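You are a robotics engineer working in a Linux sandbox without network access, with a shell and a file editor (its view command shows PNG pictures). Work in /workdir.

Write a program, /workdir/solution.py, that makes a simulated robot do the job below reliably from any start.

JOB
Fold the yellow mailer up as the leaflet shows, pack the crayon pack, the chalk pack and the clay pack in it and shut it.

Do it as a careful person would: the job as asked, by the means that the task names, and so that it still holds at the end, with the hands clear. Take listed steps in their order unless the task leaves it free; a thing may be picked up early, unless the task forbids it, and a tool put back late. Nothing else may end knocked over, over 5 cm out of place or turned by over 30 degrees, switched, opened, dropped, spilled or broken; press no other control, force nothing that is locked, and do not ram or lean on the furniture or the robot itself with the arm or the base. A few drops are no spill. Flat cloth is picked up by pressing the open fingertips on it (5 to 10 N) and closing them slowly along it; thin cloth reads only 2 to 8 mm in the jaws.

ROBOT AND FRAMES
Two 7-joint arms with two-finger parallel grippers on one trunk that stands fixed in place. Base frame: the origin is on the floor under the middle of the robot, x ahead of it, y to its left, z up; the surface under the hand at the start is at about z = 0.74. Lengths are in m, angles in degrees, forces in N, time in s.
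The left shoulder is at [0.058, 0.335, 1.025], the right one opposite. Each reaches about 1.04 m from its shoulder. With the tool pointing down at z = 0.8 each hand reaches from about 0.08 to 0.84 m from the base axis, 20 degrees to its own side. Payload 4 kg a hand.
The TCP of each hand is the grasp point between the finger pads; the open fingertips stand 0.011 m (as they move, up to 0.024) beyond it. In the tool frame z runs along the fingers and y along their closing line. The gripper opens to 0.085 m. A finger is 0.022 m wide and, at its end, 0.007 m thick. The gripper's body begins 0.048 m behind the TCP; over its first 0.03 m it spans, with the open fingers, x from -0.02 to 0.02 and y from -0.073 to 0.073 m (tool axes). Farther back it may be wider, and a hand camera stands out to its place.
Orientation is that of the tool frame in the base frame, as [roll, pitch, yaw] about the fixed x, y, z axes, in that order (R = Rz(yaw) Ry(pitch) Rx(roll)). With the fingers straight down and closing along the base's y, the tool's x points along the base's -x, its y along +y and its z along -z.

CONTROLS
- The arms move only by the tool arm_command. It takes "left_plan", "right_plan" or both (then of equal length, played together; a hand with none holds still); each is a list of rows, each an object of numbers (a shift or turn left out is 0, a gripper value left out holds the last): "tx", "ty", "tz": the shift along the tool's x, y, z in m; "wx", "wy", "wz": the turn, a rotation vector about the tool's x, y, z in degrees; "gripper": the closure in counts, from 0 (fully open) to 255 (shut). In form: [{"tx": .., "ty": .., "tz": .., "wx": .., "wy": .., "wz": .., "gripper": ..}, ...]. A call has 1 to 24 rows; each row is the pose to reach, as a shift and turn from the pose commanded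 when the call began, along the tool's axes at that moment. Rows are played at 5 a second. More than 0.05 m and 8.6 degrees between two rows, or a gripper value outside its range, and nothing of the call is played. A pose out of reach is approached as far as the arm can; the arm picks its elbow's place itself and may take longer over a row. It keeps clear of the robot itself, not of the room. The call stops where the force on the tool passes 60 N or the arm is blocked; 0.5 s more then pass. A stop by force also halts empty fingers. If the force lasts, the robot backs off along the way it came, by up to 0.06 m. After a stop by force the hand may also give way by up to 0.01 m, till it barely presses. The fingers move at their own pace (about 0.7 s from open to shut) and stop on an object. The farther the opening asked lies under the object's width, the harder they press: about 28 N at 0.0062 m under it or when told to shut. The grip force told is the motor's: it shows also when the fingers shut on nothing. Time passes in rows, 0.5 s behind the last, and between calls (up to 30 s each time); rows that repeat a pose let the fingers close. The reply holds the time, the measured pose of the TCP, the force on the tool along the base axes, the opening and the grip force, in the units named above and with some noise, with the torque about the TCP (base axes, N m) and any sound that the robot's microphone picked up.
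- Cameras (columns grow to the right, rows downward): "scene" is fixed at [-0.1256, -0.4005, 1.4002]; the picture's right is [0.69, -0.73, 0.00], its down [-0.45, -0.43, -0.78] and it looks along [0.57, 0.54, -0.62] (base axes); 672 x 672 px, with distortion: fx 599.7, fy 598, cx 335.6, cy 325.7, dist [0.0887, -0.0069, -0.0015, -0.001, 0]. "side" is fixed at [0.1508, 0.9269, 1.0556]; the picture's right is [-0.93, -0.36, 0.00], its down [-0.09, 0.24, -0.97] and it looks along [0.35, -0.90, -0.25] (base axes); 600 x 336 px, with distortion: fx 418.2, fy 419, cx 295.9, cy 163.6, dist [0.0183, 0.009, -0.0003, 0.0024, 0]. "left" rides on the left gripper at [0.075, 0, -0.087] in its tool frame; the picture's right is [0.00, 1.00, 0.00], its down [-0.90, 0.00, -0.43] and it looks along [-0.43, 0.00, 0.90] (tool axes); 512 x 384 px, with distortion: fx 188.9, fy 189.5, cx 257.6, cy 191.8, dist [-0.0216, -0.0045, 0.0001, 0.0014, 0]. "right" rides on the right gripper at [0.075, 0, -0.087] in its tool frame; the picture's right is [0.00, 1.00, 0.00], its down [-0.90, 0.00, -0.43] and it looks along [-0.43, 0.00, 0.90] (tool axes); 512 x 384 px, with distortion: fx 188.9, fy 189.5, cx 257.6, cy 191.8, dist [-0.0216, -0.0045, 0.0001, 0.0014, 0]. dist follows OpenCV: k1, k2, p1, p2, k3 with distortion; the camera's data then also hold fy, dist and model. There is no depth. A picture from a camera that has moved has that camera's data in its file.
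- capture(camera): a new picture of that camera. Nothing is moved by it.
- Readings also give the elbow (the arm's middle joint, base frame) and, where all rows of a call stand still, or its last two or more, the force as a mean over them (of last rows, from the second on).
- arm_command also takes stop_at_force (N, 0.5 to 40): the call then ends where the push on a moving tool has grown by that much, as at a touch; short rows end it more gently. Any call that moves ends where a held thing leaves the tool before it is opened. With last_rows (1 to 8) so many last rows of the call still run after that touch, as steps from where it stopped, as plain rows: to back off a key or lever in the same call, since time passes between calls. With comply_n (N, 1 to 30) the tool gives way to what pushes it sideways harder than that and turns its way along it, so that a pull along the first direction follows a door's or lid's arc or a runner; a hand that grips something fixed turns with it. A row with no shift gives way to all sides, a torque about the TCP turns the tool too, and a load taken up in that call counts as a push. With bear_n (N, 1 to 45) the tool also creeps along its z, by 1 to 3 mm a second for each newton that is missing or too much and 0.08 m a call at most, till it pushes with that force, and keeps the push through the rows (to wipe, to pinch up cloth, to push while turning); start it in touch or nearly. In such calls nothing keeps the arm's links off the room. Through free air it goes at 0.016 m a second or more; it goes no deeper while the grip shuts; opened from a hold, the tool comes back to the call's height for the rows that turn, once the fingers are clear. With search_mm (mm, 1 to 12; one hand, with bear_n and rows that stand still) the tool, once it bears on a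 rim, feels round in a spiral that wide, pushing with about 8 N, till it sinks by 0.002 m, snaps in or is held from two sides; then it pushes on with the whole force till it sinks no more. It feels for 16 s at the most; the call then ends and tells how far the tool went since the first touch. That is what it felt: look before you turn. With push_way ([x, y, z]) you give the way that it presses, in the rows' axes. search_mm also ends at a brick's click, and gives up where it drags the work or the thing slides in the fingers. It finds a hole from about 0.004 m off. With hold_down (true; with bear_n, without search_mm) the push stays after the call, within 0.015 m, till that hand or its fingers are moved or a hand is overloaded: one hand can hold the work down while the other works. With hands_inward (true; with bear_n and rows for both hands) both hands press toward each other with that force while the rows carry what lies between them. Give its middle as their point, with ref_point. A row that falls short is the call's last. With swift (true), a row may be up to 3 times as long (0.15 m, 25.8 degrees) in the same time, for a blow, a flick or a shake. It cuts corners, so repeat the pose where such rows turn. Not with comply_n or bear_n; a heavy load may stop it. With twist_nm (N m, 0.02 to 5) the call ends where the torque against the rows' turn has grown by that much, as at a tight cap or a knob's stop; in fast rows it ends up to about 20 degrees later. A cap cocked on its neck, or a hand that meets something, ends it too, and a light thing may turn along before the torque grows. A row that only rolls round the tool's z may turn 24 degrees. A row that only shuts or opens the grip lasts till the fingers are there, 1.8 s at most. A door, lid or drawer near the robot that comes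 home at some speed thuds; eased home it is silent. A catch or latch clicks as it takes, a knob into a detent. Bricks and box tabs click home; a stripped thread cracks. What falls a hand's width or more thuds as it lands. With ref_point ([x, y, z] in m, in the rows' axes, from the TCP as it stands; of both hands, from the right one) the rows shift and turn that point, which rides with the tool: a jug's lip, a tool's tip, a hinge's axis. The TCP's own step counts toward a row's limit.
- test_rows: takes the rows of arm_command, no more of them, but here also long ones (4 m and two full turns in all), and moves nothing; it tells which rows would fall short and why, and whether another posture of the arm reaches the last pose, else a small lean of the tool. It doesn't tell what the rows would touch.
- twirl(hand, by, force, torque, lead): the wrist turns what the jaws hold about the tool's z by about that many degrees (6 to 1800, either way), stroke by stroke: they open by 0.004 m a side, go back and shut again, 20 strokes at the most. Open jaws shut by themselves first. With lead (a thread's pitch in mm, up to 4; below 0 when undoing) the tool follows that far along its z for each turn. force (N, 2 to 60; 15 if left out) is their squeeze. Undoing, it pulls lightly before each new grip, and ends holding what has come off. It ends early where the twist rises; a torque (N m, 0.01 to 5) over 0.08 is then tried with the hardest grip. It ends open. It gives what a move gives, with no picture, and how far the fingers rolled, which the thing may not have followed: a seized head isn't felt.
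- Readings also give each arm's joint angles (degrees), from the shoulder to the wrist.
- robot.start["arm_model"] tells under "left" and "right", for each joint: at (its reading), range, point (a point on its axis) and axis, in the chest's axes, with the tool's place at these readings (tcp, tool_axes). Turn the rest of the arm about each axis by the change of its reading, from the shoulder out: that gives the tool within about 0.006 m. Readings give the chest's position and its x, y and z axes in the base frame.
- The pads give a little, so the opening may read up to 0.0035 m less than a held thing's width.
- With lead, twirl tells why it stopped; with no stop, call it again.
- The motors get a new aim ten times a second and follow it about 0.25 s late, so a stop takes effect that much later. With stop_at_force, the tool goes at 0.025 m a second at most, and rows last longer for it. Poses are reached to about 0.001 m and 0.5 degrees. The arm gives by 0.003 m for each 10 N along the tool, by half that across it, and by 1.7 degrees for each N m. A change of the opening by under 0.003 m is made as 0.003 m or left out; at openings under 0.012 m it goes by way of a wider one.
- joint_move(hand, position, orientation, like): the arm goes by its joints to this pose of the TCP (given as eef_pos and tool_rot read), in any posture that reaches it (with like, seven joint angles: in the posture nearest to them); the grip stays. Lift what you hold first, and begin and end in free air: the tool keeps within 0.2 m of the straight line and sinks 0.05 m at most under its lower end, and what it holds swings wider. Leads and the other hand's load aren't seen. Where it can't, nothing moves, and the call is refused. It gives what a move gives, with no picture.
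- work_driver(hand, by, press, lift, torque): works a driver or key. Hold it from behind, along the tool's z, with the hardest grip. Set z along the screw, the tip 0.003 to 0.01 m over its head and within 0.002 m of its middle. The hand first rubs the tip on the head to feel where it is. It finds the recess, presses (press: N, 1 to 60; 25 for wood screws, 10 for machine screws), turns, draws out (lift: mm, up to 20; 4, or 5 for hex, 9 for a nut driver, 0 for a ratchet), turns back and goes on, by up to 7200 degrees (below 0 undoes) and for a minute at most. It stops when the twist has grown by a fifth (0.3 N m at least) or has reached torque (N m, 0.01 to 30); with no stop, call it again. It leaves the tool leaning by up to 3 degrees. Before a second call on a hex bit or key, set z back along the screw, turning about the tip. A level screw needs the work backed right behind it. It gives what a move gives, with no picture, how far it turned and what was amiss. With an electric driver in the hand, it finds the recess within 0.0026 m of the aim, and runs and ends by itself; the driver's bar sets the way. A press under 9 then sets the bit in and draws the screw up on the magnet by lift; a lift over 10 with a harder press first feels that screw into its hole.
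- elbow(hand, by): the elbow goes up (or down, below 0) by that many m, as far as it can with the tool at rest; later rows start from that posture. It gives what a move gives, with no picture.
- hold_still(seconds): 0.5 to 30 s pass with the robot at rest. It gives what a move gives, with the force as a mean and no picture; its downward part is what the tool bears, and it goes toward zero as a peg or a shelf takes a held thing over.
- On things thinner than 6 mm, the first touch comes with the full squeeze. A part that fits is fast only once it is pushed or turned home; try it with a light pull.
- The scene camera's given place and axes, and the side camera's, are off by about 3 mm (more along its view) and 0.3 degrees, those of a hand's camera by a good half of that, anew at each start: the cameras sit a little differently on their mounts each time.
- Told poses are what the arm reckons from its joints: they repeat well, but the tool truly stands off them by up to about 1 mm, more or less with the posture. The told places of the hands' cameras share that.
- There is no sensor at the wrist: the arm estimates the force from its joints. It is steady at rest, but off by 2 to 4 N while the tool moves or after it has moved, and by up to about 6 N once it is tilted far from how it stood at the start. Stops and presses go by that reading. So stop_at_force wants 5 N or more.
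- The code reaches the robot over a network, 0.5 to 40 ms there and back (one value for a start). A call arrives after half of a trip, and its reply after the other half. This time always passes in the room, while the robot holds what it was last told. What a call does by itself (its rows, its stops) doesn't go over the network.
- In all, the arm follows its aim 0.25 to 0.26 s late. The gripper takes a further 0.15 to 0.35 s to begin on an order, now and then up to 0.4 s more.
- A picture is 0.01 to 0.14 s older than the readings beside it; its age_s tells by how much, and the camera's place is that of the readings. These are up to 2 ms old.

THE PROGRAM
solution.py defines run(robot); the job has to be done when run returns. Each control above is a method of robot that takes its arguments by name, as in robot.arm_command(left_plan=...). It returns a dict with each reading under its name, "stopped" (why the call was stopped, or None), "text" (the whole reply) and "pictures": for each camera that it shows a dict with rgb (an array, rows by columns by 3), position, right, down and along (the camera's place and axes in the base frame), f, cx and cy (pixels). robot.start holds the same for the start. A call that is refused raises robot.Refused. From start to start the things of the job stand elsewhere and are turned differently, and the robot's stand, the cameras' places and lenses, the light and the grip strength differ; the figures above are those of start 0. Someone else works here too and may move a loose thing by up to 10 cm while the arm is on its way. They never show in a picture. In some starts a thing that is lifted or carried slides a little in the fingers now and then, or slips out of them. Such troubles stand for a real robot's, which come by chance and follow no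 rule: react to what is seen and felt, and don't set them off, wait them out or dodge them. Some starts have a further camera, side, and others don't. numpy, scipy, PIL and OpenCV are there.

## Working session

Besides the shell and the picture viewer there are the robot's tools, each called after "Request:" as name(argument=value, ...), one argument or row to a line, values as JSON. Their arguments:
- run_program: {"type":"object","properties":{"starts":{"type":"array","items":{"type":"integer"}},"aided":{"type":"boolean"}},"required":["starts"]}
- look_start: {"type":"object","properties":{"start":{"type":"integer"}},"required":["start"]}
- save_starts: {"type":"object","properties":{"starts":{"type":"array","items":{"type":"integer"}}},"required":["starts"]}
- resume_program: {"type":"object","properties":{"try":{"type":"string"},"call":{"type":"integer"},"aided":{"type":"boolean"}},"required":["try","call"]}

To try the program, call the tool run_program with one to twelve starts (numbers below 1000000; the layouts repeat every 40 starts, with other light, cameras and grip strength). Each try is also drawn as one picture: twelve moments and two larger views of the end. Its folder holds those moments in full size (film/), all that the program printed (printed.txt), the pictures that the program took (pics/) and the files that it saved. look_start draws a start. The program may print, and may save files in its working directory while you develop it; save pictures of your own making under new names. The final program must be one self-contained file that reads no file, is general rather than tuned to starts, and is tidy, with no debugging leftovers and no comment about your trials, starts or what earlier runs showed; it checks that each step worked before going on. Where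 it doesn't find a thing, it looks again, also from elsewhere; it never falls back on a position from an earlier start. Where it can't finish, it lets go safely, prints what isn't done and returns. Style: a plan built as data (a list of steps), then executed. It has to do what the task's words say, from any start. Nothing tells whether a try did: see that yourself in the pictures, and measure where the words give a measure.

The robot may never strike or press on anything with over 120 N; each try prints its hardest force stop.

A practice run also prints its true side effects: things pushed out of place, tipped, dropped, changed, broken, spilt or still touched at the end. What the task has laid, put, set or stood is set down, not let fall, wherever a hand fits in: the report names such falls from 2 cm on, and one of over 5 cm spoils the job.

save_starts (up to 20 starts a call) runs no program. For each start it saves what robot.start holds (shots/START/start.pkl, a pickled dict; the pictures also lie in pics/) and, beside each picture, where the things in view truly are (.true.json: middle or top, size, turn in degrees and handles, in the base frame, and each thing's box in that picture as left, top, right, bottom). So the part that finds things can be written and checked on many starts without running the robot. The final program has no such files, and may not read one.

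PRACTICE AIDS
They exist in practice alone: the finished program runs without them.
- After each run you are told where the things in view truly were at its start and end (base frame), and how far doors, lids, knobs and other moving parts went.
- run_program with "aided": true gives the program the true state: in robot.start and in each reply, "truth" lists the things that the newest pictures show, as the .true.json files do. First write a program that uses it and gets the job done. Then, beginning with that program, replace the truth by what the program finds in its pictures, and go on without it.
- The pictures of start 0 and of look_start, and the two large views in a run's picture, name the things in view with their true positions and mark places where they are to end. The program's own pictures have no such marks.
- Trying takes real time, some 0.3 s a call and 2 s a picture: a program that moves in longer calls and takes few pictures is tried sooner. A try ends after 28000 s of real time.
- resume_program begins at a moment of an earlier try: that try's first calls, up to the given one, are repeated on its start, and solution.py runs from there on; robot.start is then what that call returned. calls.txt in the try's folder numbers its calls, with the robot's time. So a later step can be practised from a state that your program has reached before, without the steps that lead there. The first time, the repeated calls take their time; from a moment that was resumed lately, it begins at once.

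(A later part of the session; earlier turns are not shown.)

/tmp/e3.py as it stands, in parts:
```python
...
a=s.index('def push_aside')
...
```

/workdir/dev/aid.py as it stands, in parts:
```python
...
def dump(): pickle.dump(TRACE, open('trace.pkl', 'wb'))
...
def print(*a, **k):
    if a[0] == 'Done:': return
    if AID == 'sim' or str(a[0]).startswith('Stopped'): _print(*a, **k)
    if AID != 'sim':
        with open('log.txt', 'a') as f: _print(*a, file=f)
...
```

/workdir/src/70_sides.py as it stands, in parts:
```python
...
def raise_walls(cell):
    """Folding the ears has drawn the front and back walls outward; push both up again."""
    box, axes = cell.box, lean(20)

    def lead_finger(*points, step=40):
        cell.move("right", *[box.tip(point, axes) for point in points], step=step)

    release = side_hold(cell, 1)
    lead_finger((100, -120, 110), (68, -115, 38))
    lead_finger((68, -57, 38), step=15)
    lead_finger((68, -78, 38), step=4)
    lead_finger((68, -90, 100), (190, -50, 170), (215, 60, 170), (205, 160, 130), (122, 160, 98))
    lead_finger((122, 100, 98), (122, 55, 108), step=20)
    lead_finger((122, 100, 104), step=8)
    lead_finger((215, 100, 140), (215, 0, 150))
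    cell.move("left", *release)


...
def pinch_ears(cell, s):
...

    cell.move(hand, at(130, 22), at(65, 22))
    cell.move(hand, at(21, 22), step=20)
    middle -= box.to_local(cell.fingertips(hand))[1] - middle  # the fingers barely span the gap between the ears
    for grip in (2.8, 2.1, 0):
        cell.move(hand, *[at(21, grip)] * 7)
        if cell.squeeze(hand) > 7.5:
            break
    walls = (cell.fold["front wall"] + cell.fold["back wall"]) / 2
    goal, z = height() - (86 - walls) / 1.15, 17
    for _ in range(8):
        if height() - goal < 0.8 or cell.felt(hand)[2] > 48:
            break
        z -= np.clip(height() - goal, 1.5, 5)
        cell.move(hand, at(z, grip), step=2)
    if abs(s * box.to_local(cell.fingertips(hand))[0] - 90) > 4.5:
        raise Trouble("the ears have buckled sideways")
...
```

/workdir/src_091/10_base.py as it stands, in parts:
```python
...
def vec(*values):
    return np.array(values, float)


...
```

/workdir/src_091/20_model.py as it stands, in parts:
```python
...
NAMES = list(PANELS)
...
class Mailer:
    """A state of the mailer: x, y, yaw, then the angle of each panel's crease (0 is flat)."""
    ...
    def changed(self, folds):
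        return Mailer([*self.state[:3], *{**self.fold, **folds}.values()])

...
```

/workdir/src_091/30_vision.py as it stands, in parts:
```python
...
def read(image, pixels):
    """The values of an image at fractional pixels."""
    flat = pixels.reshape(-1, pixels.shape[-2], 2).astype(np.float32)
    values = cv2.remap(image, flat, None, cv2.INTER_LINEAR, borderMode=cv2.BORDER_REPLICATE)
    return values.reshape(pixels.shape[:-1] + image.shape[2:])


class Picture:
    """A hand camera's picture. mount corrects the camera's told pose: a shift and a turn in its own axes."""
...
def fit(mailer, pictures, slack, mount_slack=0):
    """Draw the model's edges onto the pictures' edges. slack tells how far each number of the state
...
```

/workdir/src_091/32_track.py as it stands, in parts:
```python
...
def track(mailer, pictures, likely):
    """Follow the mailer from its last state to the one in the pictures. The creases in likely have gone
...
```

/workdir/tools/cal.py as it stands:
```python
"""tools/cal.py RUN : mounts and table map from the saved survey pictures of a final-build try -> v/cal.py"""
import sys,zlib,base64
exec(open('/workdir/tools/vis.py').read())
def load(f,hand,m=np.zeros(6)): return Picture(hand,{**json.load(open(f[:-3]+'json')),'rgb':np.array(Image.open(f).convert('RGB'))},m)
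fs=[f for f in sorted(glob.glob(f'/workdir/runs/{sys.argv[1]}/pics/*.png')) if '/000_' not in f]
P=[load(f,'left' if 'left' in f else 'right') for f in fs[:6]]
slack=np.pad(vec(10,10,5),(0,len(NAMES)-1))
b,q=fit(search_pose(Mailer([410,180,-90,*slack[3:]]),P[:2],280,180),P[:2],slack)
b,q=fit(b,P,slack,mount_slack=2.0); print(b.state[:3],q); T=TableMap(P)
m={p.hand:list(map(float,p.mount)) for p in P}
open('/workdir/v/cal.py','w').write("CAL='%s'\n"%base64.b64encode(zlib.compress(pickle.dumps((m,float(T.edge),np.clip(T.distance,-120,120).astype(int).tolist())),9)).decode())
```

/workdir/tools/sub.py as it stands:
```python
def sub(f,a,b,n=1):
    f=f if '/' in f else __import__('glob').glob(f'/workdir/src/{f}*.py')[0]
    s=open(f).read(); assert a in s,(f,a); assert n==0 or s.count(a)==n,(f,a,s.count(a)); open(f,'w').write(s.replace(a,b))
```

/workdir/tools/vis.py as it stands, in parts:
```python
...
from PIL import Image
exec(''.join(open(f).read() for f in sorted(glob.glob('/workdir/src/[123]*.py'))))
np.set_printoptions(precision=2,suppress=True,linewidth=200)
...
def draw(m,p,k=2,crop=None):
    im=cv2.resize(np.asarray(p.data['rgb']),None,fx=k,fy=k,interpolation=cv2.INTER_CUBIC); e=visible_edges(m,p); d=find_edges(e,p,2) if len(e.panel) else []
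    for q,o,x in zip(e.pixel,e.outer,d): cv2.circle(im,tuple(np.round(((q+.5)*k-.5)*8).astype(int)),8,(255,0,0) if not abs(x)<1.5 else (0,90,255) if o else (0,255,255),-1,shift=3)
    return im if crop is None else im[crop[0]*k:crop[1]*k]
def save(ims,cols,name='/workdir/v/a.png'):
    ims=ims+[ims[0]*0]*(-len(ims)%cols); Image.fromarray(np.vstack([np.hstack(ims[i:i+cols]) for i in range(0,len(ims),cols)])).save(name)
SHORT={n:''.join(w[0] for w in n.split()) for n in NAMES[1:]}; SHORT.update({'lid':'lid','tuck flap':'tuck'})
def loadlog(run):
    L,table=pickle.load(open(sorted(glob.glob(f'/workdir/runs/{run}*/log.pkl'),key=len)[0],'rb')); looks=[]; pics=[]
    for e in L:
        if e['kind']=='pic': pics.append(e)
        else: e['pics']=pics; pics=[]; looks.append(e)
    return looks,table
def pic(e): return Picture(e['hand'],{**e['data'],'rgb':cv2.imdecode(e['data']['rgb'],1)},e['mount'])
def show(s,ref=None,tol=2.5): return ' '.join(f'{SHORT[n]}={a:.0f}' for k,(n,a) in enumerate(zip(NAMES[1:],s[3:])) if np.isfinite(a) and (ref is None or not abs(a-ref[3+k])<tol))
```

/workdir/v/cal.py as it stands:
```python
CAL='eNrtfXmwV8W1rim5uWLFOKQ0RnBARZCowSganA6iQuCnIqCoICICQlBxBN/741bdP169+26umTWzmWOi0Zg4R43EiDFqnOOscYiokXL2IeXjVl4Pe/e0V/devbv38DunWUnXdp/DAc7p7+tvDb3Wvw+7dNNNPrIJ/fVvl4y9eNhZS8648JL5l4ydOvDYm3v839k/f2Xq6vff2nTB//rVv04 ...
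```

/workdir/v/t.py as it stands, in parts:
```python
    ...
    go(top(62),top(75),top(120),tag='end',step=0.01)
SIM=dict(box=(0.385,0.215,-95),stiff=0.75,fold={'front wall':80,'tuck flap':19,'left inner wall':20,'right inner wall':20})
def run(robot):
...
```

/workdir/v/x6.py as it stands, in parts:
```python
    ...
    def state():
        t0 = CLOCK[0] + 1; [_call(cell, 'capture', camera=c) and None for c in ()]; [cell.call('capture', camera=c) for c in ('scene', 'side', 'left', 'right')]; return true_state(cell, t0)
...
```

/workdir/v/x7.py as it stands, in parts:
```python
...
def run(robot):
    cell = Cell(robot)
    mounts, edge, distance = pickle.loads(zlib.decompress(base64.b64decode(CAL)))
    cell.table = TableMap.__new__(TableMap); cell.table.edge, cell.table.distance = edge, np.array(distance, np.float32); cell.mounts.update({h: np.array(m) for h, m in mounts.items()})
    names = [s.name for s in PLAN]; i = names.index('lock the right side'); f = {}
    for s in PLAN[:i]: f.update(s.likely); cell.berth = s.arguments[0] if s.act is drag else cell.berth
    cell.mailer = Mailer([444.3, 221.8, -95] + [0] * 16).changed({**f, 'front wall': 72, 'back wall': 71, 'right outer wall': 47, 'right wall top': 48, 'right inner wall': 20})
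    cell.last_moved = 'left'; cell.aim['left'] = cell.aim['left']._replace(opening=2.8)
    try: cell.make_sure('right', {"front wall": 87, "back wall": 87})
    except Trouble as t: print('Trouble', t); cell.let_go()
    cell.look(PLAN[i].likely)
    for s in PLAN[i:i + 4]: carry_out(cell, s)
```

```bash
cd /workdir && python3 tools/cal.py 091_start264 && cat > v/g.py <<'E'
exec(open('/workdir/tools/vis.py').read())
import zlib,base64
exec(open('/workdir/v/cal.py').read()); mounts=pickle.loads(zlib.decompress(base64.b64decode(CAL)))[0]
def load(f,hand): return Picture(hand,{**json.load(open(f[:-3]+'json')),'rgb':np.array(Image.open(f).convert('RGB'))},mounts[hand])
D='/workdir/runs/091_start264/pics/'
Ls=sorted(glob.glob(D+'*_left.png')); Rs=sorted(glob.glob(D+'*_right.png'))
m=Mailer([428,199,-94]+[0]*16).changed({'front wall':76,'back wall':76,'tuck flap':21,'left inner wall':22,'right inner wall':22})
ears=[('right','front'),('right','back'),('left','front')]+[('left','back')]*5
ims=[]
N=len(Ls); seq=[{}]+[{f'{w} wall':68,f'{s} {w} ear':90} for s,w in ears]
for k,likely in enumerate(seq):
    i=N-len(seq)+k; P=[load(Ls[i],'left'),load(Rs[i],'right')]
    b=m; m,q=track(m,P,likely); print(Rs[i][-13:],m.state[:3],round(q,2),show(m.state,np.zeros(19),3))
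    if k in (3,4,8): ims+= [draw(m,P[0],4)[330:950,350:1150], draw(m,P[1],4)[330:950,950:1750]]
save(ims,2); Image.open('/workdir/v/a.png').resize((1200,1395)).save('/workdir/v/a.png')
E
python3 v/g.py
```

```text
[353.93 209.43 -92.44] 0.9792722247812068
205_right.png [431.01 203.76 -93.1 ] 0.53 fw=59 bw=78 tuck=21 riw=22 lfe=-6 liw=22
220_right.png [430.44 204.21 -93.1 ] 0.68 fw=58 bw=62 lid=-5 tuck=21 rfe=48 rlw=-4 riw=22 lfe=-8 lbe=-3 liw=22
233_right.png [429.96 204.28 -92.97] 0.63 fw=58 bw=114 lid=-5 tuck=21 rfe=48 rbe=87 rlw=-4 riw=21 lfe=-8 lbe=-3 llw=-3 liw=22
248_right.png [429.69 204.03 -93.08] 0.64 fw=57 bw=114 lid=-4 tuck=21 rfe=49 rbe=87 rlw=-4 riw=21 lfe=90 lbe=-3 llw=-4 liw=22
262_right.png [429.12 203.17 -93.07] 0.67 fw=58 bw=113 lid=-4 tuck=21 rfe=49 rbe=87 rlw=-4 riw=21 lfe=89 lbe=112 llw=-5 liw=23
276_right.png [428.71 202.58 -93.11] 0.67 fw=57 bw=113 lid=-4 tuck=21 rfe=49 rbe=87 rlw=-3 riw=20 lfe=88 lbe=107 llw=-5 liw=23
291_right.png [428.01 201.82 -93.07] 0.68 fw=58 bw=113 lid=-4 tuck=21 rfe=49 rbe=87 rlw=-3 riw=20 lfe=87 lbe=87 llw=-5 liw=23
305_right.png [427.42 201.24 -93.07] 0.66 fw=58 bw=113 lid=-4 tuck=21 rfe=49 rbe=87 rlw=-4 riw=20 lfe=86 lbe=107 llw=-6 liw=22
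319_right.png [427.13 199.77 -93.15] 0.68 fw=57 bw=113 lid=-3 tuck=21 rfe=49 rbe=87 rlw=-4 riw=20 lfe=86 lbe=91 llw=-6 liw=22
```

View /workdir/v/a.png

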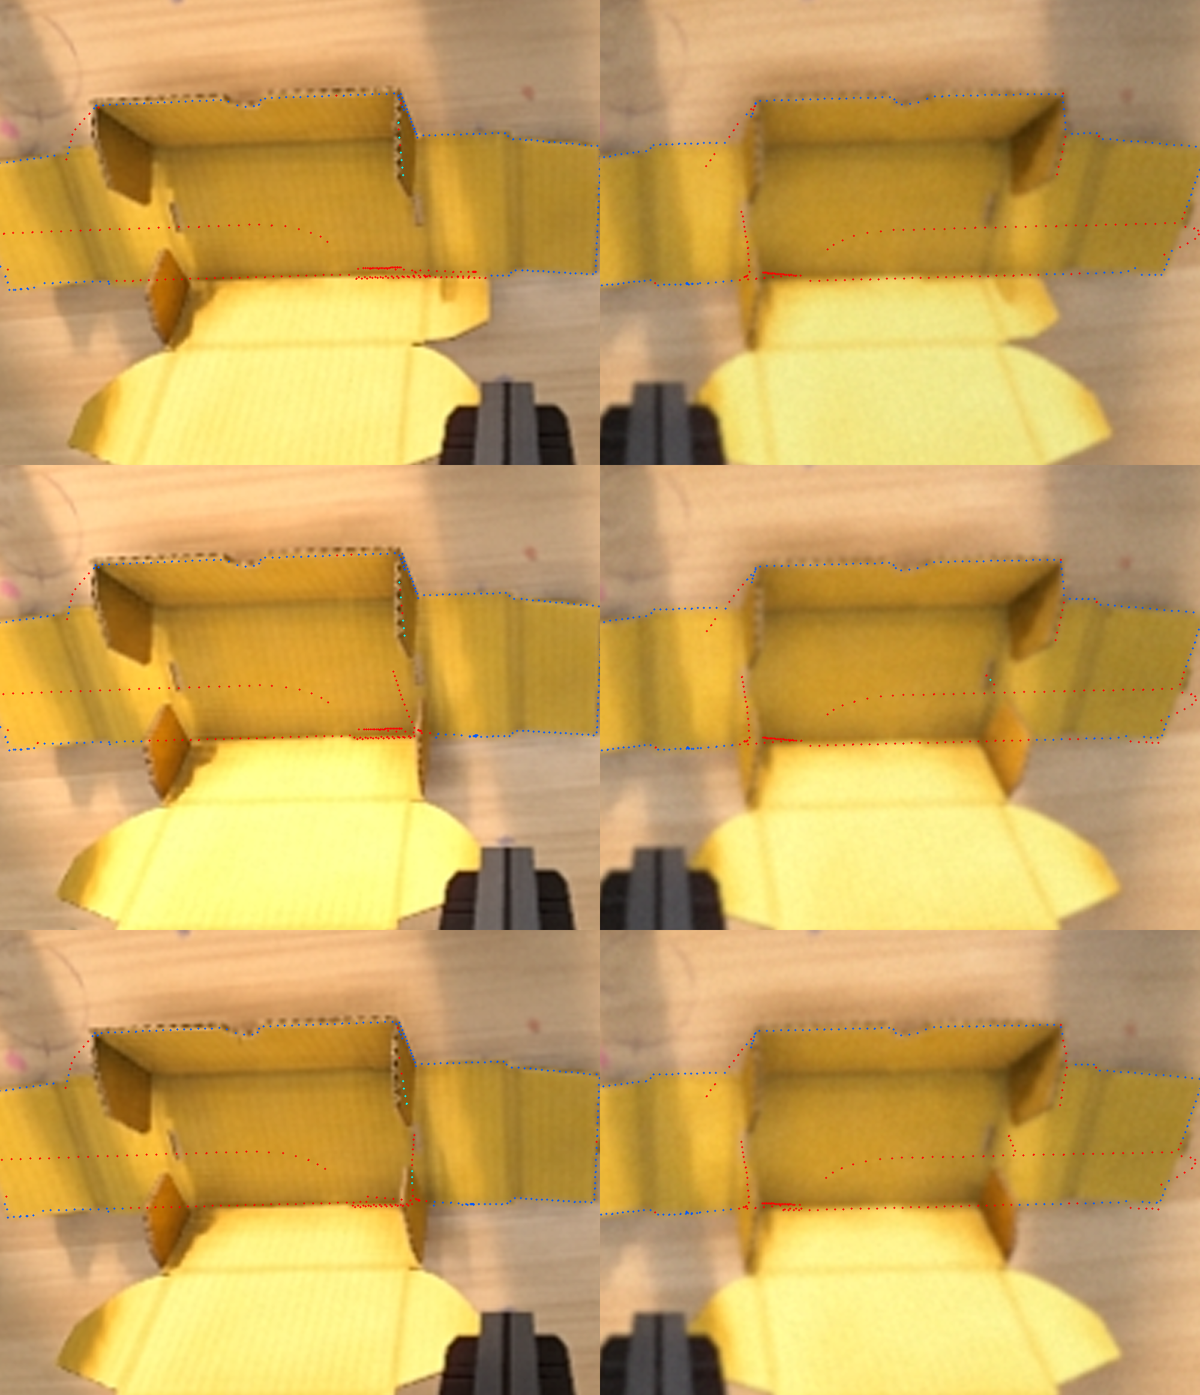

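```bash
cd /workdir && grep -n "yellow\b\|\.card\|CARD_YELLOW" src/*.py | cut -c1-170; cat > v/h.py <<'E'
exec(open('/workdir/tools/vis.py').read())
import os
# joint histogram of green level and yellowness, per try
dirs=sorted(glob.glob('/workdir/runs/069_*')+glob.glob('/workdir/runs/075_*')+glob.glob('/workdir/runs/081_*')+glob.glob('/workdir/runs/091_*'))
def hist(d):
    H=0
    for f in sorted(glob.glob(d+'/pics/*_left.png')+glob.glob(d+'/pics/*_right.png'))[2::2]:
        r,g,b=np.moveaxis(cv2.GaussianBlur(np.array(Image.open(f).convert('RGB'),np.float32),(0,0),.6)+4,2,0)
        y=(g-b)/(g+b); k=r>0.95*g
        H=H+np.histogram2d(y[k],g[k],bins=(120,80),range=((-.05,.85),(100,260)))[0]
    return H
from multiprocessing import Pool
Hs=Pool(4).map(hist,dirs); pickle.dump((dirs,Hs),open('/workdir/v/hist.pkl','wb'))
ims=[]
for d,H in zip(dirs,Hs):
    im=cv2.applyColorMap(np.clip(np.log1p(H[::-1])*24,0,255).astype(np.uint8),cv2.COLORMAP_TURBO)[...,::-1]; im=cv2.resize(im,(160,160),interpolation=cv2.INTER_NEAREST).copy()
    yy=int((0.85-0.3)/0.9*160); im[yy]=255; im[:,-1]=255; cv2.putText(im,d.split('start')[1],(2,12),0,.45,(255,255,255)); ims.append(im)
save(ims,8)
E
python3 v/h.py
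```

```text
src/10_base.py:1:"""Fold the yellow mailer as its leaflet shows, pack the three art packs in it and shut it.
src/30_vision.py:3:CARD_YELLOW = 0.30
src/30_vision.py:25:        self.yellow = (green - blue) / (green + blue)
src/30_vision.py:26:        self.card = (self.yellow > CARD_YELLOW) & (red > 0.95 * green)
src/30_vision.py:35:        self.vote = (2.0 * self.card - 1).astype(np.float32) * self.clear
src/30_vision.py:63:        mask = np.zeros(self.card.shape, np.uint8)
src/30_vision.py:75:    """The mailer where it covers the yellow best, within reach and swing of where it was."""
src/30_vision.py:100:    """The edge points that a picture should show: outer ones, where yellow ends, and inner ones,
src/30_vision.py:129:    yellow, dark = read(picture.yellow, line), read(picture.dark_line, line)
src/30_vision.py:130:    inside, outside = yellow[:, :-6], yellow[:, 6:]
src/30_vision.py:131:    drop = (inside - outside) * (inside > CARD_YELLOW) * (outside < CARD_YELLOW)
src/32_track.py:2:    """The mailer with one crease at the angle that explains the pictures best: its panel covers yellow,
src/36_packs.py:60:    rest = area(~picture.card) - sum(coloured.values())
src/60_flat.py:17:        raise Trouble("no flat yellow blank is to be seen")
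```

View /workdir/v/a.png

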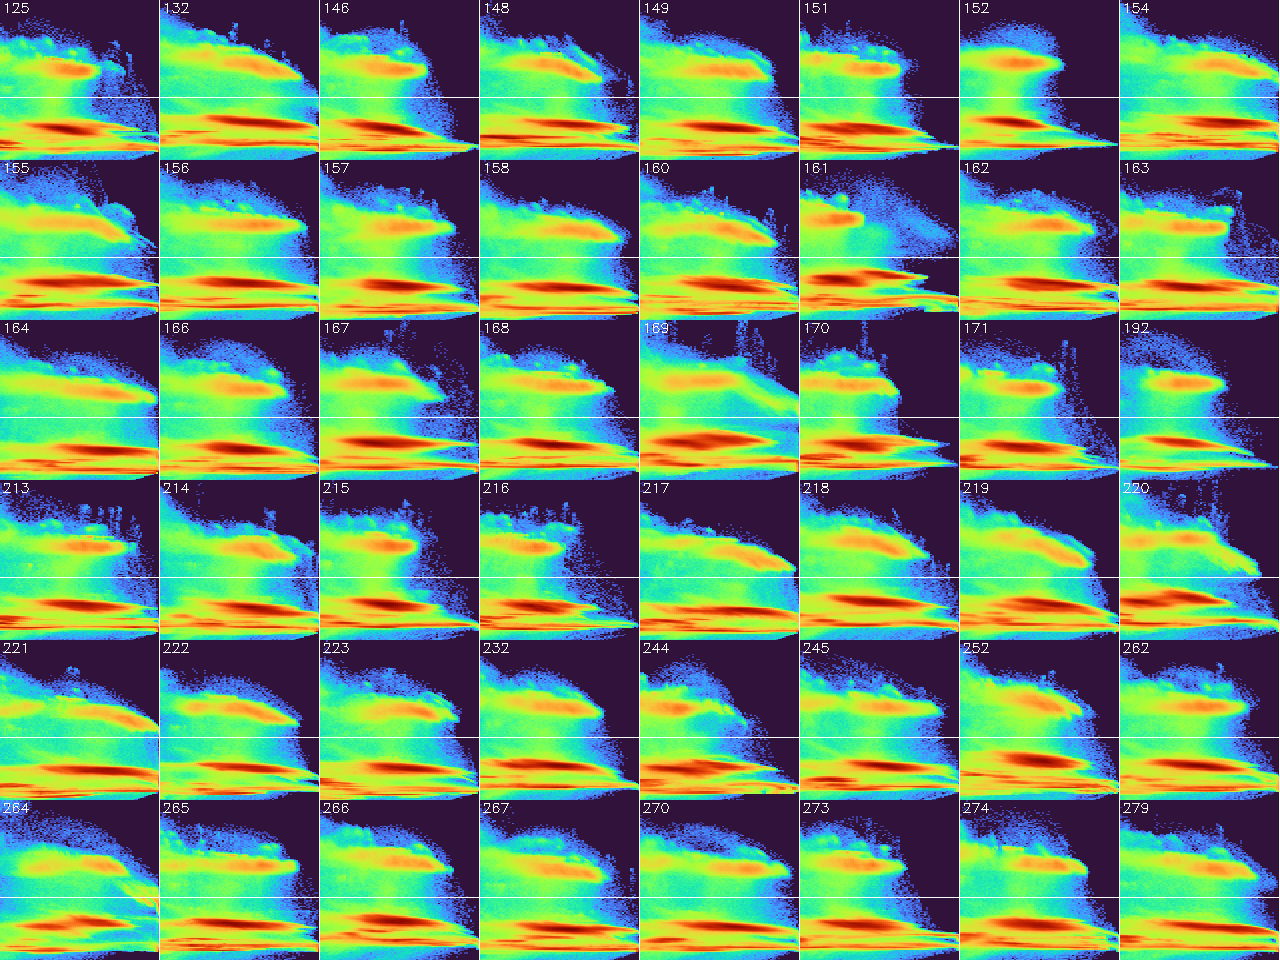

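```bash
cd /workdir && cat src/36_packs.py; python3 - <<'E'
import numpy as np
from PIL import Image
for f,b in (('291_right',(300,185,370,195)),('291_right',(300,160,370,168)),('290_left',(130,185,200,195))):
    a=np.array(Image.open(f'/workdir/runs/091_start264/pics/{f}.png').convert('RGB').crop(b),float).reshape(-1,3)+4
    print(f,np.percentile(a,[2,50,98],axis=0).round().tolist(),np.percentile(a[:,0]/a[:,1],[1,50]).round(3),np.percentile((a[:,1]-a[:,2])/(a[:,1]+a[:,2]),[1,50]).round(3))
E
```

```text
# Each pack's colour: its strongest channel, and by what factor that passes the other two.
PACK_COLOURS = {"crayon pack": (0, 1.9), "chalk pack": (2, 1.3), "clay pack": (1, 1.25)}
PACK_LENGTH, PACK_WIDTH, PACK_HEIGHT = 78.0, 42.0, 17.0
PACK_CORNERS = np.array(list(product((-0.5, 0.5), (-0.5, 0.5), (0, 1)))) * (PACK_WIDTH, PACK_LENGTH, PACK_HEIGHT)
ALL_ROUND = np.array([(cos(angle), sin(angle)) for angle in range(0, 360, 15)]).T
Pack = namedtuple("Pack", "frame base misfit")


def in_colour(picture, name):
    channel, factor = PACK_COLOURS[name]
    others = np.delete(picture.rgb, channel, 2).max(2)
    return picture.rgb[..., channel] > np.maximum(factor * others, others + 9)


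def colour_patches(picture, name):
    """The hulls of the patches in a pack's colour, largest first."""
    mask = in_colour(picture, name).astype(np.uint8)
    contours = cv2.findContours(mask, cv2.RETR_EXTERNAL, cv2.CHAIN_APPROX_SIMPLE)[0]
    return [cv2.convexHull(contour)[:, 0].astype(float)
            for contour in sorted(contours, key=cv2.contourArea, reverse=True)[:5] if cv2.contourArea(contour) > 60]


def fit_corners(picture, hull, corners, first):
    """The numbers for which corners(numbers) fill a hull best, and by how much they still miss it."""
    extent = (hull @ ALL_ROUND).max(0) + 0.4
    result = least_squares(lambda numbers: (picture.project(corners(numbers)) @ ALL_ROUND).max(0) - extent,
                           first, loss="soft_l1")
    pixel_size = np.linalg.norm(corners(result.x).mean(0) - picture.eye) / picture.data["f"]
    return result.x, pixel_size * np.sqrt(np.mean(result.fun ** 2))


def find_packs(name, pictures, base_at):
    """A pack lying flat, its length along v, fitted to each patch of its colour; the best fit comes first.
    base_at tells how far over the table a pack would lie at a place."""
    packs = []
    for picture in pictures:
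        for hull in colour_patches(picture, name):
            top = picture.on_level(hull, TABLE + PACK_HEIGHT)
            centre, sides, angle = cv2.minAreaRect(top[:, :2].astype(np.float32))
            if 20 < min(sides) < 75 and 45 < max(sides) < 115:
                base = base_at(vec(*centre, TABLE))
                pose, misfit = fit_corners(picture, hull, lambda pose: Frame(*pose).to_base(PACK_CORNERS + base * Z),
                                           [*centre, angle + 90 * (sides[0] > sides[1])])
                packs.append(Pack(Frame(*pose), base, misfit))
    return sorted(packs, key=lambda pack: pack.misfit)


def packs_inside(box, picture):
    """Where along u each pack in the mailer lies. In the shade there, only parts of a pack show its colour;
    the rest of it is told from the card."""
    places = np.arange(-84, 85)
    spots = np.array(list(product(places, range(-34, 42), [2 * HALF_CARD + PACK_HEIGHT])))
    pixels = picture.project(box.to_base(spots))

    def area(mask):
        strips = read(mask.astype(np.float32), pixels).reshape(len(places), -1).sum(1)
        return np.convolve(strips, np.ones(int(PACK_WIDTH) + 1), "same")

    coloured = {name: area(in_colour(picture, name)) for name in PACK_COLOURS}
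    rest = area(~picture.card) - sum(coloured.values())
    return {name: places[((rest + 2 * own) * (own > 0.8 * own.max())).argmax()]
            for name, own in coloured.items() if own.max() > 280}


291_right [[240.0, 193.0, 76.0], [247.0, 235.0, 136.0], [251.0, 240.0, 143.0]] [1.033 1.055] [0.249 0.268]
291_right [[148.0, 105.0, 32.0], [192.0, 143.0, 46.0], [203.0, 153.0, 51.0]] [1.308 1.336] [0.453 0.51 ]
290_left [[148.0, 90.0, 13.0], [258.0, 258.0, 144.0], [259.0, 259.0, 163.0]] [0.996 1.   ] [0.123 0.249]
```

```bash
cd /workdir && python3 - <<'E'
exec(open('tools/sub.py').read())
sub('30','''        self.yellow = (green - blue) / (green + blue)
''','''        self.yellow = (green - blue) / np.minimum(green + blue, 280)  # glare makes the card look paler
''')
E
sed -i 's|y=(g-b)/(g+b)|y=(g-b)/np.minimum(g+b,280)|' v/h.py; python3 v/h.py; cp v/a.png v/hist2.png; python3 v/g.py
cat > v/reg.py <<'E'
import sys
src=open('/workdir/tools/vis.py').read()
exec(src.replace('/workdir/src/','/workdir/'+sys.argv[1]+'/'))
runs=[d[14:] for d in sorted(glob.glob('/workdir/runs/066_*')+glob.glob('/workdir/runs/068_*'))]
def one(run):
    cv2.setNumThreads(1)
    L,_=loadlog(run); out=[]
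    # mounts anew from the survey pictures
    P=[pic({**e,'mount':np.zeros(6)}) for e in L[0]['pics'][:-2]]; slack=np.pad(vec(10,10,5),(0,len(NAMES)-1))
    b,q=fit(Mailer(L[0]['before']),P,slack,mount_slack=2.0); M={p.hand:p.mount for p in P}
    for e in L:
        if e['true'] is None: continue
        m,q=track(Mailer(e['before']),[pic({**p,'mount':M[p['hand']]}) for p in e['pics'][-2:]],e['likely']); out.append([q,*(m.state-e['true'])])
    return np.array(out)
from multiprocessing import Pool
R=np.vstack(Pool(4).map(one,runs)); pickle.dump(R,open(f'/workdir/v/reg_{sys.argv[1]}.pkl','wb'))
print(sys.argv[1],len(R),'q',np.percentile(R[:,0],[1,10,50]),'pose mean',R[:,1:4].mean(0),'sd',R[:,1:4].std(0),'max',np.abs(R[:,1:4]).max(0))
print(' '.join(f"{SHORT[n]}={np.nanmean(R[:,4+k]):.1f}±{np.nanstd(R[:,4+k]):.1f}" for k,n in enumerate(NAMES[1:])))
E
nproc; (time python3 v/reg.py src_091; python3 v/reg.py src) 2>&1 | grep -v '^$\|user\|sys'
```

```text
205_right.png [431.81 204.08 -93.3 ] 0.57 fw=81 bw=59 lid=-4 tuck=21 riw=22 lbe=-3 liw=22
220_right.png [430.31 204.37 -93.09] 0.83 fw=58 bw=59 tuck=21 rfe=94 riw=21 lfe=-6 lbe=-4 liw=23
233_right.png [429.84 204.46 -93.05] 0.91 fw=58 bw=59 tuck=21 rfe=95 rbe=97 riw=21 lfe=-8 lbe=-4 liw=22
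248_right.png [429.65 204.14 -93.12] 0.91 fw=57 bw=59 tuck=21 rfe=95 rbe=97 riw=21 lfe=89 lbe=-4 liw=22
262_right.png [429.12 203.32 -93.12] 0.93 fw=58 bw=64 tuck=21 rfe=95 rbe=96 riw=21 lfe=89 lbe=83 liw=23
276_right.png [428.71 202.45 -93.12] 0.93 fw=57 bw=64 tuck=21 rfe=95 rbe=96 riw=21 lfe=87 lbe=87 liw=22
291_right.png [427.97 201.76 -93.1 ] 0.92 fw=58 bw=64 tuck=21 rfe=95 rbe=96 riw=21 lfe=87 lbe=91 liw=22
305_right.png [427.42 201.18 -93.09] 0.93 fw=58 bw=64 tuck=21 rfe=95 rbe=95 riw=21 lfe=86 lbe=92 liw=22
319_right.png [427.02 199.81 -93.14] 0.93 fw=57 bw=64 tuck=21 rfe=95 rbe=96 riw=20 lfe=86 lbe=99 liw=22
2
src_091 693 q [0.79 0.84 0.93] pose mean [-0.87 -0.17 -0.05] sd [0.81 0.75 0.32] max [3.7  3.19 1.03]
fw=-0.8±2.0 bw=-0.2±0.8 lid=-0.1±1.6 tuck=0.1±1.4 rfe=-0.3±2.9 rbe=1.0±4.3 rlw=-0.1±1.3 row=0.2±0.8 rwt=0.0±4.9 riw=-0.2±4.4 lfe=-0.7±1.9 lbe=-0.1±1.5 llw=-0.2±1.4 low=-0.2±0.8 lwt=0.3±1.0 liw=0.0±1.8
real	2m2.367s
src 693 q [0.8  0.84 0.92] pose mean [-0.88 -0.2  -0.04] sd [0.81 0.72 0.32] max [3.74 3.3  1.01]
fw=-0.8±2.1 bw=-0.2±0.8 lid=-0.1±1.6 tuck=0.1±1.4 rfe=-0.3±2.9 rbe=1.0±4.3 rlw=-0.1±1.5 row=0.2±0.7 rwt=0.1±4.6 riw=-0.2±4.3 lfe=-0.7±1.9 lbe=-0.1±1.6 llw=-0.2±1.6 low=-0.3±0.8 lwt=0.3±1.0 liw=0.1±1.7
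```

View /workdir/v/hist2.png

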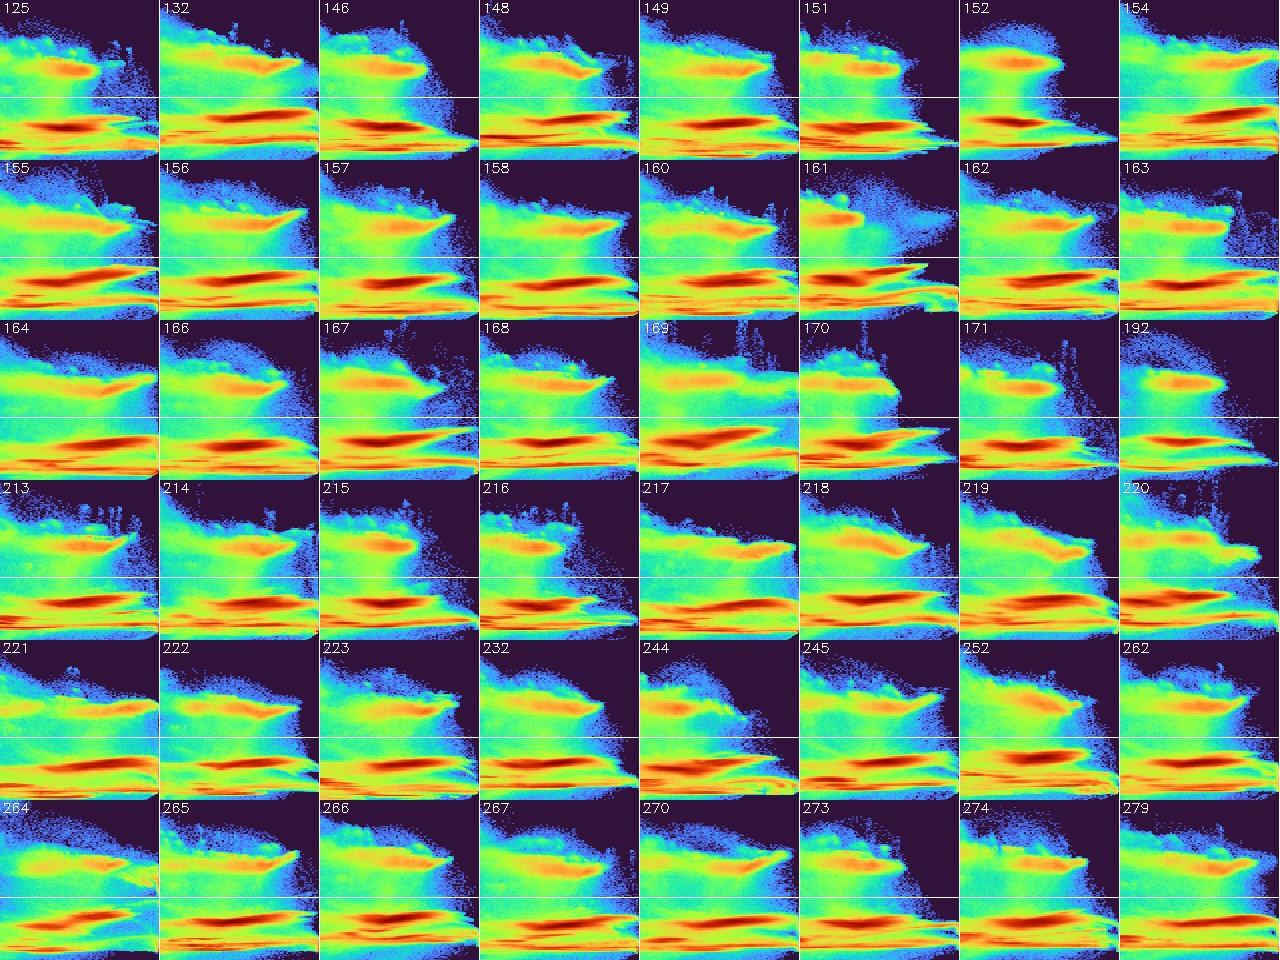

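```bash
cd /workdir; diff -r src src_091; cat tools/b.sh; cat v/h.py; wc solution.py
```

```text
diff -r src/30_vision.py src_091/30_vision.py
25c25
<         self.yellow = (green - blue) / np.minimum(green + blue, 280)  # glare makes the card look paler
---
>         self.yellow = (green - blue) / (green + blue)
#!/bin/bash
# tools/b.sh final | truth | vision [extra.py] : build solution.py from src/
cd /workdir
if [ "$1" = final ]; then cat src/*.py > solution.py; else (cat src/*.py; echo "AID='$1'"; cat dev/aid.py $2) > solution.py; fi
python3 -m py_compile solution.py
exec(open('/workdir/tools/vis.py').read())
import os
# joint histogram of green level and yellowness, per try
dirs=sorted(glob.glob('/workdir/runs/069_*')+glob.glob('/workdir/runs/075_*')+glob.glob('/workdir/runs/081_*')+glob.glob('/workdir/runs/091_*'))
def hist(d):
    H=0
    for f in sorted(glob.glob(d+'/pics/*_left.png')+glob.glob(d+'/pics/*_right.png'))[2::2]:
        r,g,b=np.moveaxis(cv2.GaussianBlur(np.array(Image.open(f).convert('RGB'),np.float32),(0,0),.6)+4,2,0)
        y=(g-b)/np.minimum(g+b,280); k=r>0.95*g
        H=H+np.histogram2d(y[k],g[k],bins=(120,80),range=((-.05,.85),(100,260)))[0]
    return H
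from multiprocessing import Pool
Hs=Pool(4).map(hist,dirs); pickle.dump((dirs,Hs),open('/workdir/v/hist.pkl','wb'))
ims=[]
for d,H in zip(dirs,Hs):
    im=cv2.applyColorMap(np.clip(np.log1p(H[::-1])*24,0,255).astype(np.uint8),cv2.COLORMAP_TURBO)[...,::-1]; im=cv2.resize(im,(160,160),interpolation=cv2.INTER_NEAREST).copy()
    yy=int((0.85-0.3)/0.9*160); im[yy]=255; im[:,-1]=255; cv2.putText(im,d.split('start')[1],(2,12),0,.45,(255,255,255)); ims.append(im)
save(ims,8)
 1543  9569 75353 solution.py
```

```bash
cd /workdir; cat src/30_vision.py; grep -n "yellow\|YELLOW" src/*.py
```

```text
# ---------------------------------------------------------------- seeing

CARD_YELLOW = 0.30


def disc(size):
    return cv2.getStructuringElement(cv2.MORPH_ELLIPSE, (size, size))


def read(image, pixels):
    """The values of an image at fractional pixels."""
    flat = pixels.reshape(-1, pixels.shape[-2], 2).astype(np.float32)
    values = cv2.remap(image, flat, None, cv2.INTER_LINEAR, borderMode=cv2.BORDER_REPLICATE)
    return values.reshape(pixels.shape[:-1] + image.shape[2:])


class Picture:
    """A hand camera's picture. mount corrects the camera's told pose: a shift and a turn in its own axes."""

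    def __init__(self, hand, data, mount):
        self.hand, self.data = hand, data
        self.remount(mount)
        self.rgb = cv2.GaussianBlur(np.asarray(data["rgb"], np.float32), (0, 0), 0.6) + 4
        red, green, blue = np.moveaxis(self.rgb, 2, 0)
        self.yellow = (green - blue) / np.minimum(green + blue, 280)  # glare makes the card look paler
        self.card = (self.yellow > CARD_YELLOW) & (red > 0.95 * green)
        light = np.log(self.rgb.sum(2))
        self.dark_line = cv2.morphologyEx(light, cv2.MORPH_BLACKHAT, disc(7))
        black = ((self.rgb.max(2) < 85) & (np.ptp(self.rgb, axis=2) < 22)).astype(np.uint8)
        column, row = int(data["cx"]), int(data["cy"])
        black[row + 16:, column - 12:column + 12] = 1
        gripper = cv2.dilate(cv2.morphologyEx(black, cv2.MORPH_OPEN, disc(5)), disc(13))
        self.clear = np.pad(1.0 - gripper[3:-3, 3:-3], 3).astype(np.float32)
        self.near_line = cv2.dilate(self.dark_line, disc(3)) * self.clear
        self.vote = (2.0 * self.card - 1).astype(np.float32) * self.clear

    def remount(self, mount):
        told = np.array([self.data[name] for name in ("right", "down", "along")], float).T
        self.mount = np.array(mount, float)
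        self.eye = 1000 * np.array(self.data["position"], float) + told @ self.mount[:3]
        self.axes = told @ Rotation.from_rotvec(self.mount[3:], degrees=True).as_matrix()

    def project(self, points):
        local = (points - self.eye) @ self.axes
        x, y = np.moveaxis(np.clip(local[..., :2] / np.maximum(local[..., 2:], 1), -1.8, 1.8), -1, 0)
        k1, k2, p1, p2, k3 = self.data.get("dist", [0] * 5)
        r2 = x * x + y * y
        gain = 1 + r2 * (k1 + r2 * (k2 + r2 * k3))
        x, y = x * gain + 2 * p1 * x * y + p2 * (r2 + 2 * x * x), y * gain + 2 * p2 * x * y + p1 * (r2 + 2 * y * y)
        f = self.data["f"]
        return np.stack([f * x + self.data["cx"], self.data.get("fy", f) * y + self.data["cy"]], -1) - 0.5

    def on_level(self, pixels, z):
        """The points at a height that some pixels show."""
        f, centre = self.data["f"], (self.data["cx"] - 0.5, self.data["cy"] - 0.5)
        lens = np.array([(f, 0, centre[0]), (0, self.data.get("fy", f), centre[1]), (0, 0, 1)])
        slopes = cv2.undistortPoints(pixels[:, None], lens, np.array(self.data.get("dist", [0] * 5), float))[:, 0]
        rays = np.pad(slopes, ((0, 0), (0, 1)), constant_values=1) @ self.axes.T
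        return self.eye + rays * (z - self.eye[2]) / np.minimum(rays[:, 2:], -0.05)

    def covered(self, mailer):
        """The pixels that the mailer would cover."""
        mask = np.zeros(self.card.shape, np.uint8)
        for outline in mailer.outlines():
            cv2.fillPoly(mask, [np.round(8 * self.project(outline)).astype(np.int32)], 1, shift=3)
        return mask > 0


def overlap(mailer, pictures):
    """Yellow pixels that the mailer would cover, less the others that it would cover."""
    return sum(picture.vote[picture.covered(mailer)].sum() for picture in pictures)


def search_pose(mailer, pictures, reach, swing):
    """The mailer where it covers the yellow best, within reach and swing of where it was."""
    points = mailer.frame.to_local(np.concatenate(
        [outline + share * (outline.mean(0) - outline) for outline in mailer.outlines() for share in (0.05, 0.5)]))
    votes = [cv2.GaussianBlur(picture.vote, (0, 0), 2) for picture in pictures]

    def slide(place, yaw, reach):
        for step in (20, 6, 2):
            shifts = np.array(list(product(*[step * np.arange(-(reach // step), reach // step + 1)] * 2, [0])))
            placed = Frame(*place, yaw).to_base(points) + shifts[:, None]
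            score = sum(read(vote, picture.project(placed)).sum(1) for vote, picture in zip(votes, pictures))
            place, reach = place + shifts[score.argmax(), :2], min(reach, step)
        return mailer.moved(*place, yaw)

    for step in (6, 2):
        x, y, yaw = mailer.state[:3]
        mailer = max((slide(vec(x, y), yaw + more, reach) for more in np.arange(-swing, swing + 1, step)),
                     key=lambda candidate: overlap(candidate, pictures))
        reach, swing = 12, 4
    return mailer


Edges = namedtuple("Edges", "panel point pixel normal outer")


def visible_edges(mailer, picture):
    """The edge points that a picture should show: outer ones, where yellow ends, and inner ones,
    where the card's dark cut face stands before other panels."""
    middle = mailer.place(EDGE_PANEL, EDGE_POINT)
    sight = unit(middle - picture.eye)
    distance = np.linalg.norm(middle - picture.eye, axis=1)
    pixel_size = distance / picture.data["f"]
    out, face = mailer.carry(EDGE_PANEL, EDGE_OUT), mailer.axes[EDGE_PANEL, :, 2]
    across = unit(np.cross(np.cross(face, out), sight))
    across *= np.where((across * out).sum(1) < 0, -1, 1)[:, None]
    offset = across * pixel_size[:, None]
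    others = EDGE_PANEL != np.arange(len(NAMES))[:, None]
    before = [np.where(others, mailer.meets(picture.eye, middle + k * offset), np.inf).min(0) for k in (-2, 0)]
    unhidden = np.minimum(*before) > 1 - 6 / distance
    inside, near, far = (np.isfinite(mailer.meets(picture.eye, middle + k * offset)).any(0) for k in (-3.5, 2.5, 5))
    outer = inside & ~near & ~far
    inner = inside & near & far & EDGE_CUT & (-2 * HALF_CARD * (sight * out).sum(1) > 0.75 * pixel_size)
    point = EDGE_POINT - np.outer(outer * HALF_CARD * np.sign((sight * face).sum(1)), Z)
    pixel = picture.project(mailer.place(EDGE_PANEL, point))
    tangent = unit(picture.project(middle + np.cross(face, out)) - picture.project(middle))
    normal = tangent[:, ::-1] * (1, -1)
    normal *= np.sign((normal * (picture.project(middle + offset) - picture.project(middle))).sum(1))[:, None]
    keep = unhidden & (outer | inner) & (read(picture.clear, pixel) > 0.99)
    return Edges(EDGE_PANEL[keep], point[keep], pixel[keep], normal[keep], outer[keep])


def find_edges(edges, picture, reach):
    """How many pixels along its normal each edge really lies; NaN where it isn't found."""
    steps = np.arange(-reach - 2, reach + 2.1, 0.5)
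    line = edges.pixel[:, None] + steps[:, None] * edges.normal[:, None]
    yellow, dark = read(picture.yellow, line), read(picture.dark_line, line)
    inside, outside = yellow[:, :-6], yellow[:, 6:]
    drop = (inside - outside) * (inside > CARD_YELLOW) * (outside < CARD_YELLOW)
    strength = np.where(edges.outer[:, None], drop / 0.1, dark[:, 3:-3] / 0.15)
    strength *= read(picture.clear, line)[:, 3:-3] > 0.5
    middle = steps[3:-3]
    peak = (strength * np.exp(-0.3 * (middle / reach) ** 2)).argmax(1)
    weight = np.maximum(strength - 0.5 * strength.max(1, keepdims=True), 0) * (np.abs(middle - middle[peak, None]) < 2)
    found = strength[np.arange(len(peak)), peak] > 1
    return np.where(found, (weight * middle).sum(1) / np.maximum(weight.sum(1), 1e-9), np.nan)


def fit(mailer, pictures, slack, mount_slack=0):
    """Draw the model's edges onto the pictures' edges. slack tells how far each number of the state
    may be off, mount_slack the same for the cameras' mounts, which are then corrected too.
    Returns the mailer and the share of its outer edges that lie where the pictures show them."""
    size = len(mailer.state)
    mounts = {picture.hand: picture.mount for picture in pictures}
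    slack = np.concatenate([slack, *[mount_slack * vec(1, 1, 1, 0.1, 0.1, 0.1)] * len(mounts)])
    free = np.flatnonzero(slack)
    first = np.concatenate([mailer.state, *mounts.values()])

    def adopt(numbers):
        for picture in pictures:
            picture.remount(numbers[size:].reshape(-1, 6)[list(mounts).index(picture.hand)])
        return Mailer(numbers[:size])

    def along_normals(numbers):
        model = adopt(numbers)
        return np.concatenate([(picture.project(model.place(e.panel, e.point)) * e.normal).sum(1)
                               for picture, e in zip(pictures, edges)])

    numbers = first.copy()
    for reach in (7, 5, 3, 2, 2):
        mailer = adopt(numbers)
        edges = [visible_edges(mailer, picture) for picture in pictures]
        seen = [(e, picture) for e, picture in zip(edges, pictures) if len(e.panel)]
        if not seen:
            return mailer, 0.0
        miss = np.concatenate([find_edges(e, picture, reach) for e, picture in seen])
        found, now = np.isfinite(miss), along_normals(numbers)
        slopes = np.stack([(along_normals(numbers + 0.1 * np.eye(len(first))[k]) - now) / 0.1 for k in free], 1)[found]
        left, prior = miss[found], np.diag(slack[free] ** -2.0)
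        for scale in (reach, reach / 2, reach / 3):
            weighted = slopes.T * (0.5 / (1 + (left / scale) ** 2) ** 2)
            change = np.linalg.solve(weighted @ slopes + prior,
                                     weighted @ miss[found] + prior @ (first - numbers)[free])
            left = miss[found] - slopes @ change
        numbers[free] += change
    outer = np.concatenate([e.outer for e in edges])
    return adopt(numbers), (np.abs(left[outer[found]]) < 1.5).sum() / max(outer.sum(), 40)


src/10_base.py:1:"""Fold the yellow mailer as its leaflet shows, pack the three art packs in it and shut it.
src/30_vision.py:3:CARD_YELLOW = 0.30
src/30_vision.py:25:        self.yellow = (green - blue) / np.minimum(green + blue, 280)  # glare makes the card look paler
src/30_vision.py:26:        self.card = (self.yellow > CARD_YELLOW) & (red > 0.95 * green)
src/30_vision.py:75:    """The mailer where it covers the yellow best, within reach and swing of where it was."""
src/30_vision.py:100:    """The edge points that a picture should show: outer ones, where yellow ends, and inner ones,
src/30_vision.py:129:    yellow, dark = read(picture.yellow, line), read(picture.dark_line, line)
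src/30_vision.py:130:    inside, outside = yellow[:, :-6], yellow[:, 6:]
src/30_vision.py:131:    drop = (inside - outside) * (inside > CARD_YELLOW) * (outside < CARD_YELLOW)
src/32_track.py:2:    """The mailer with one crease at the angle that explains the pictures best: its panel covers yellow,
src/60_flat.py:17:        raise Trouble("no flat yellow blank is to be seen")
```

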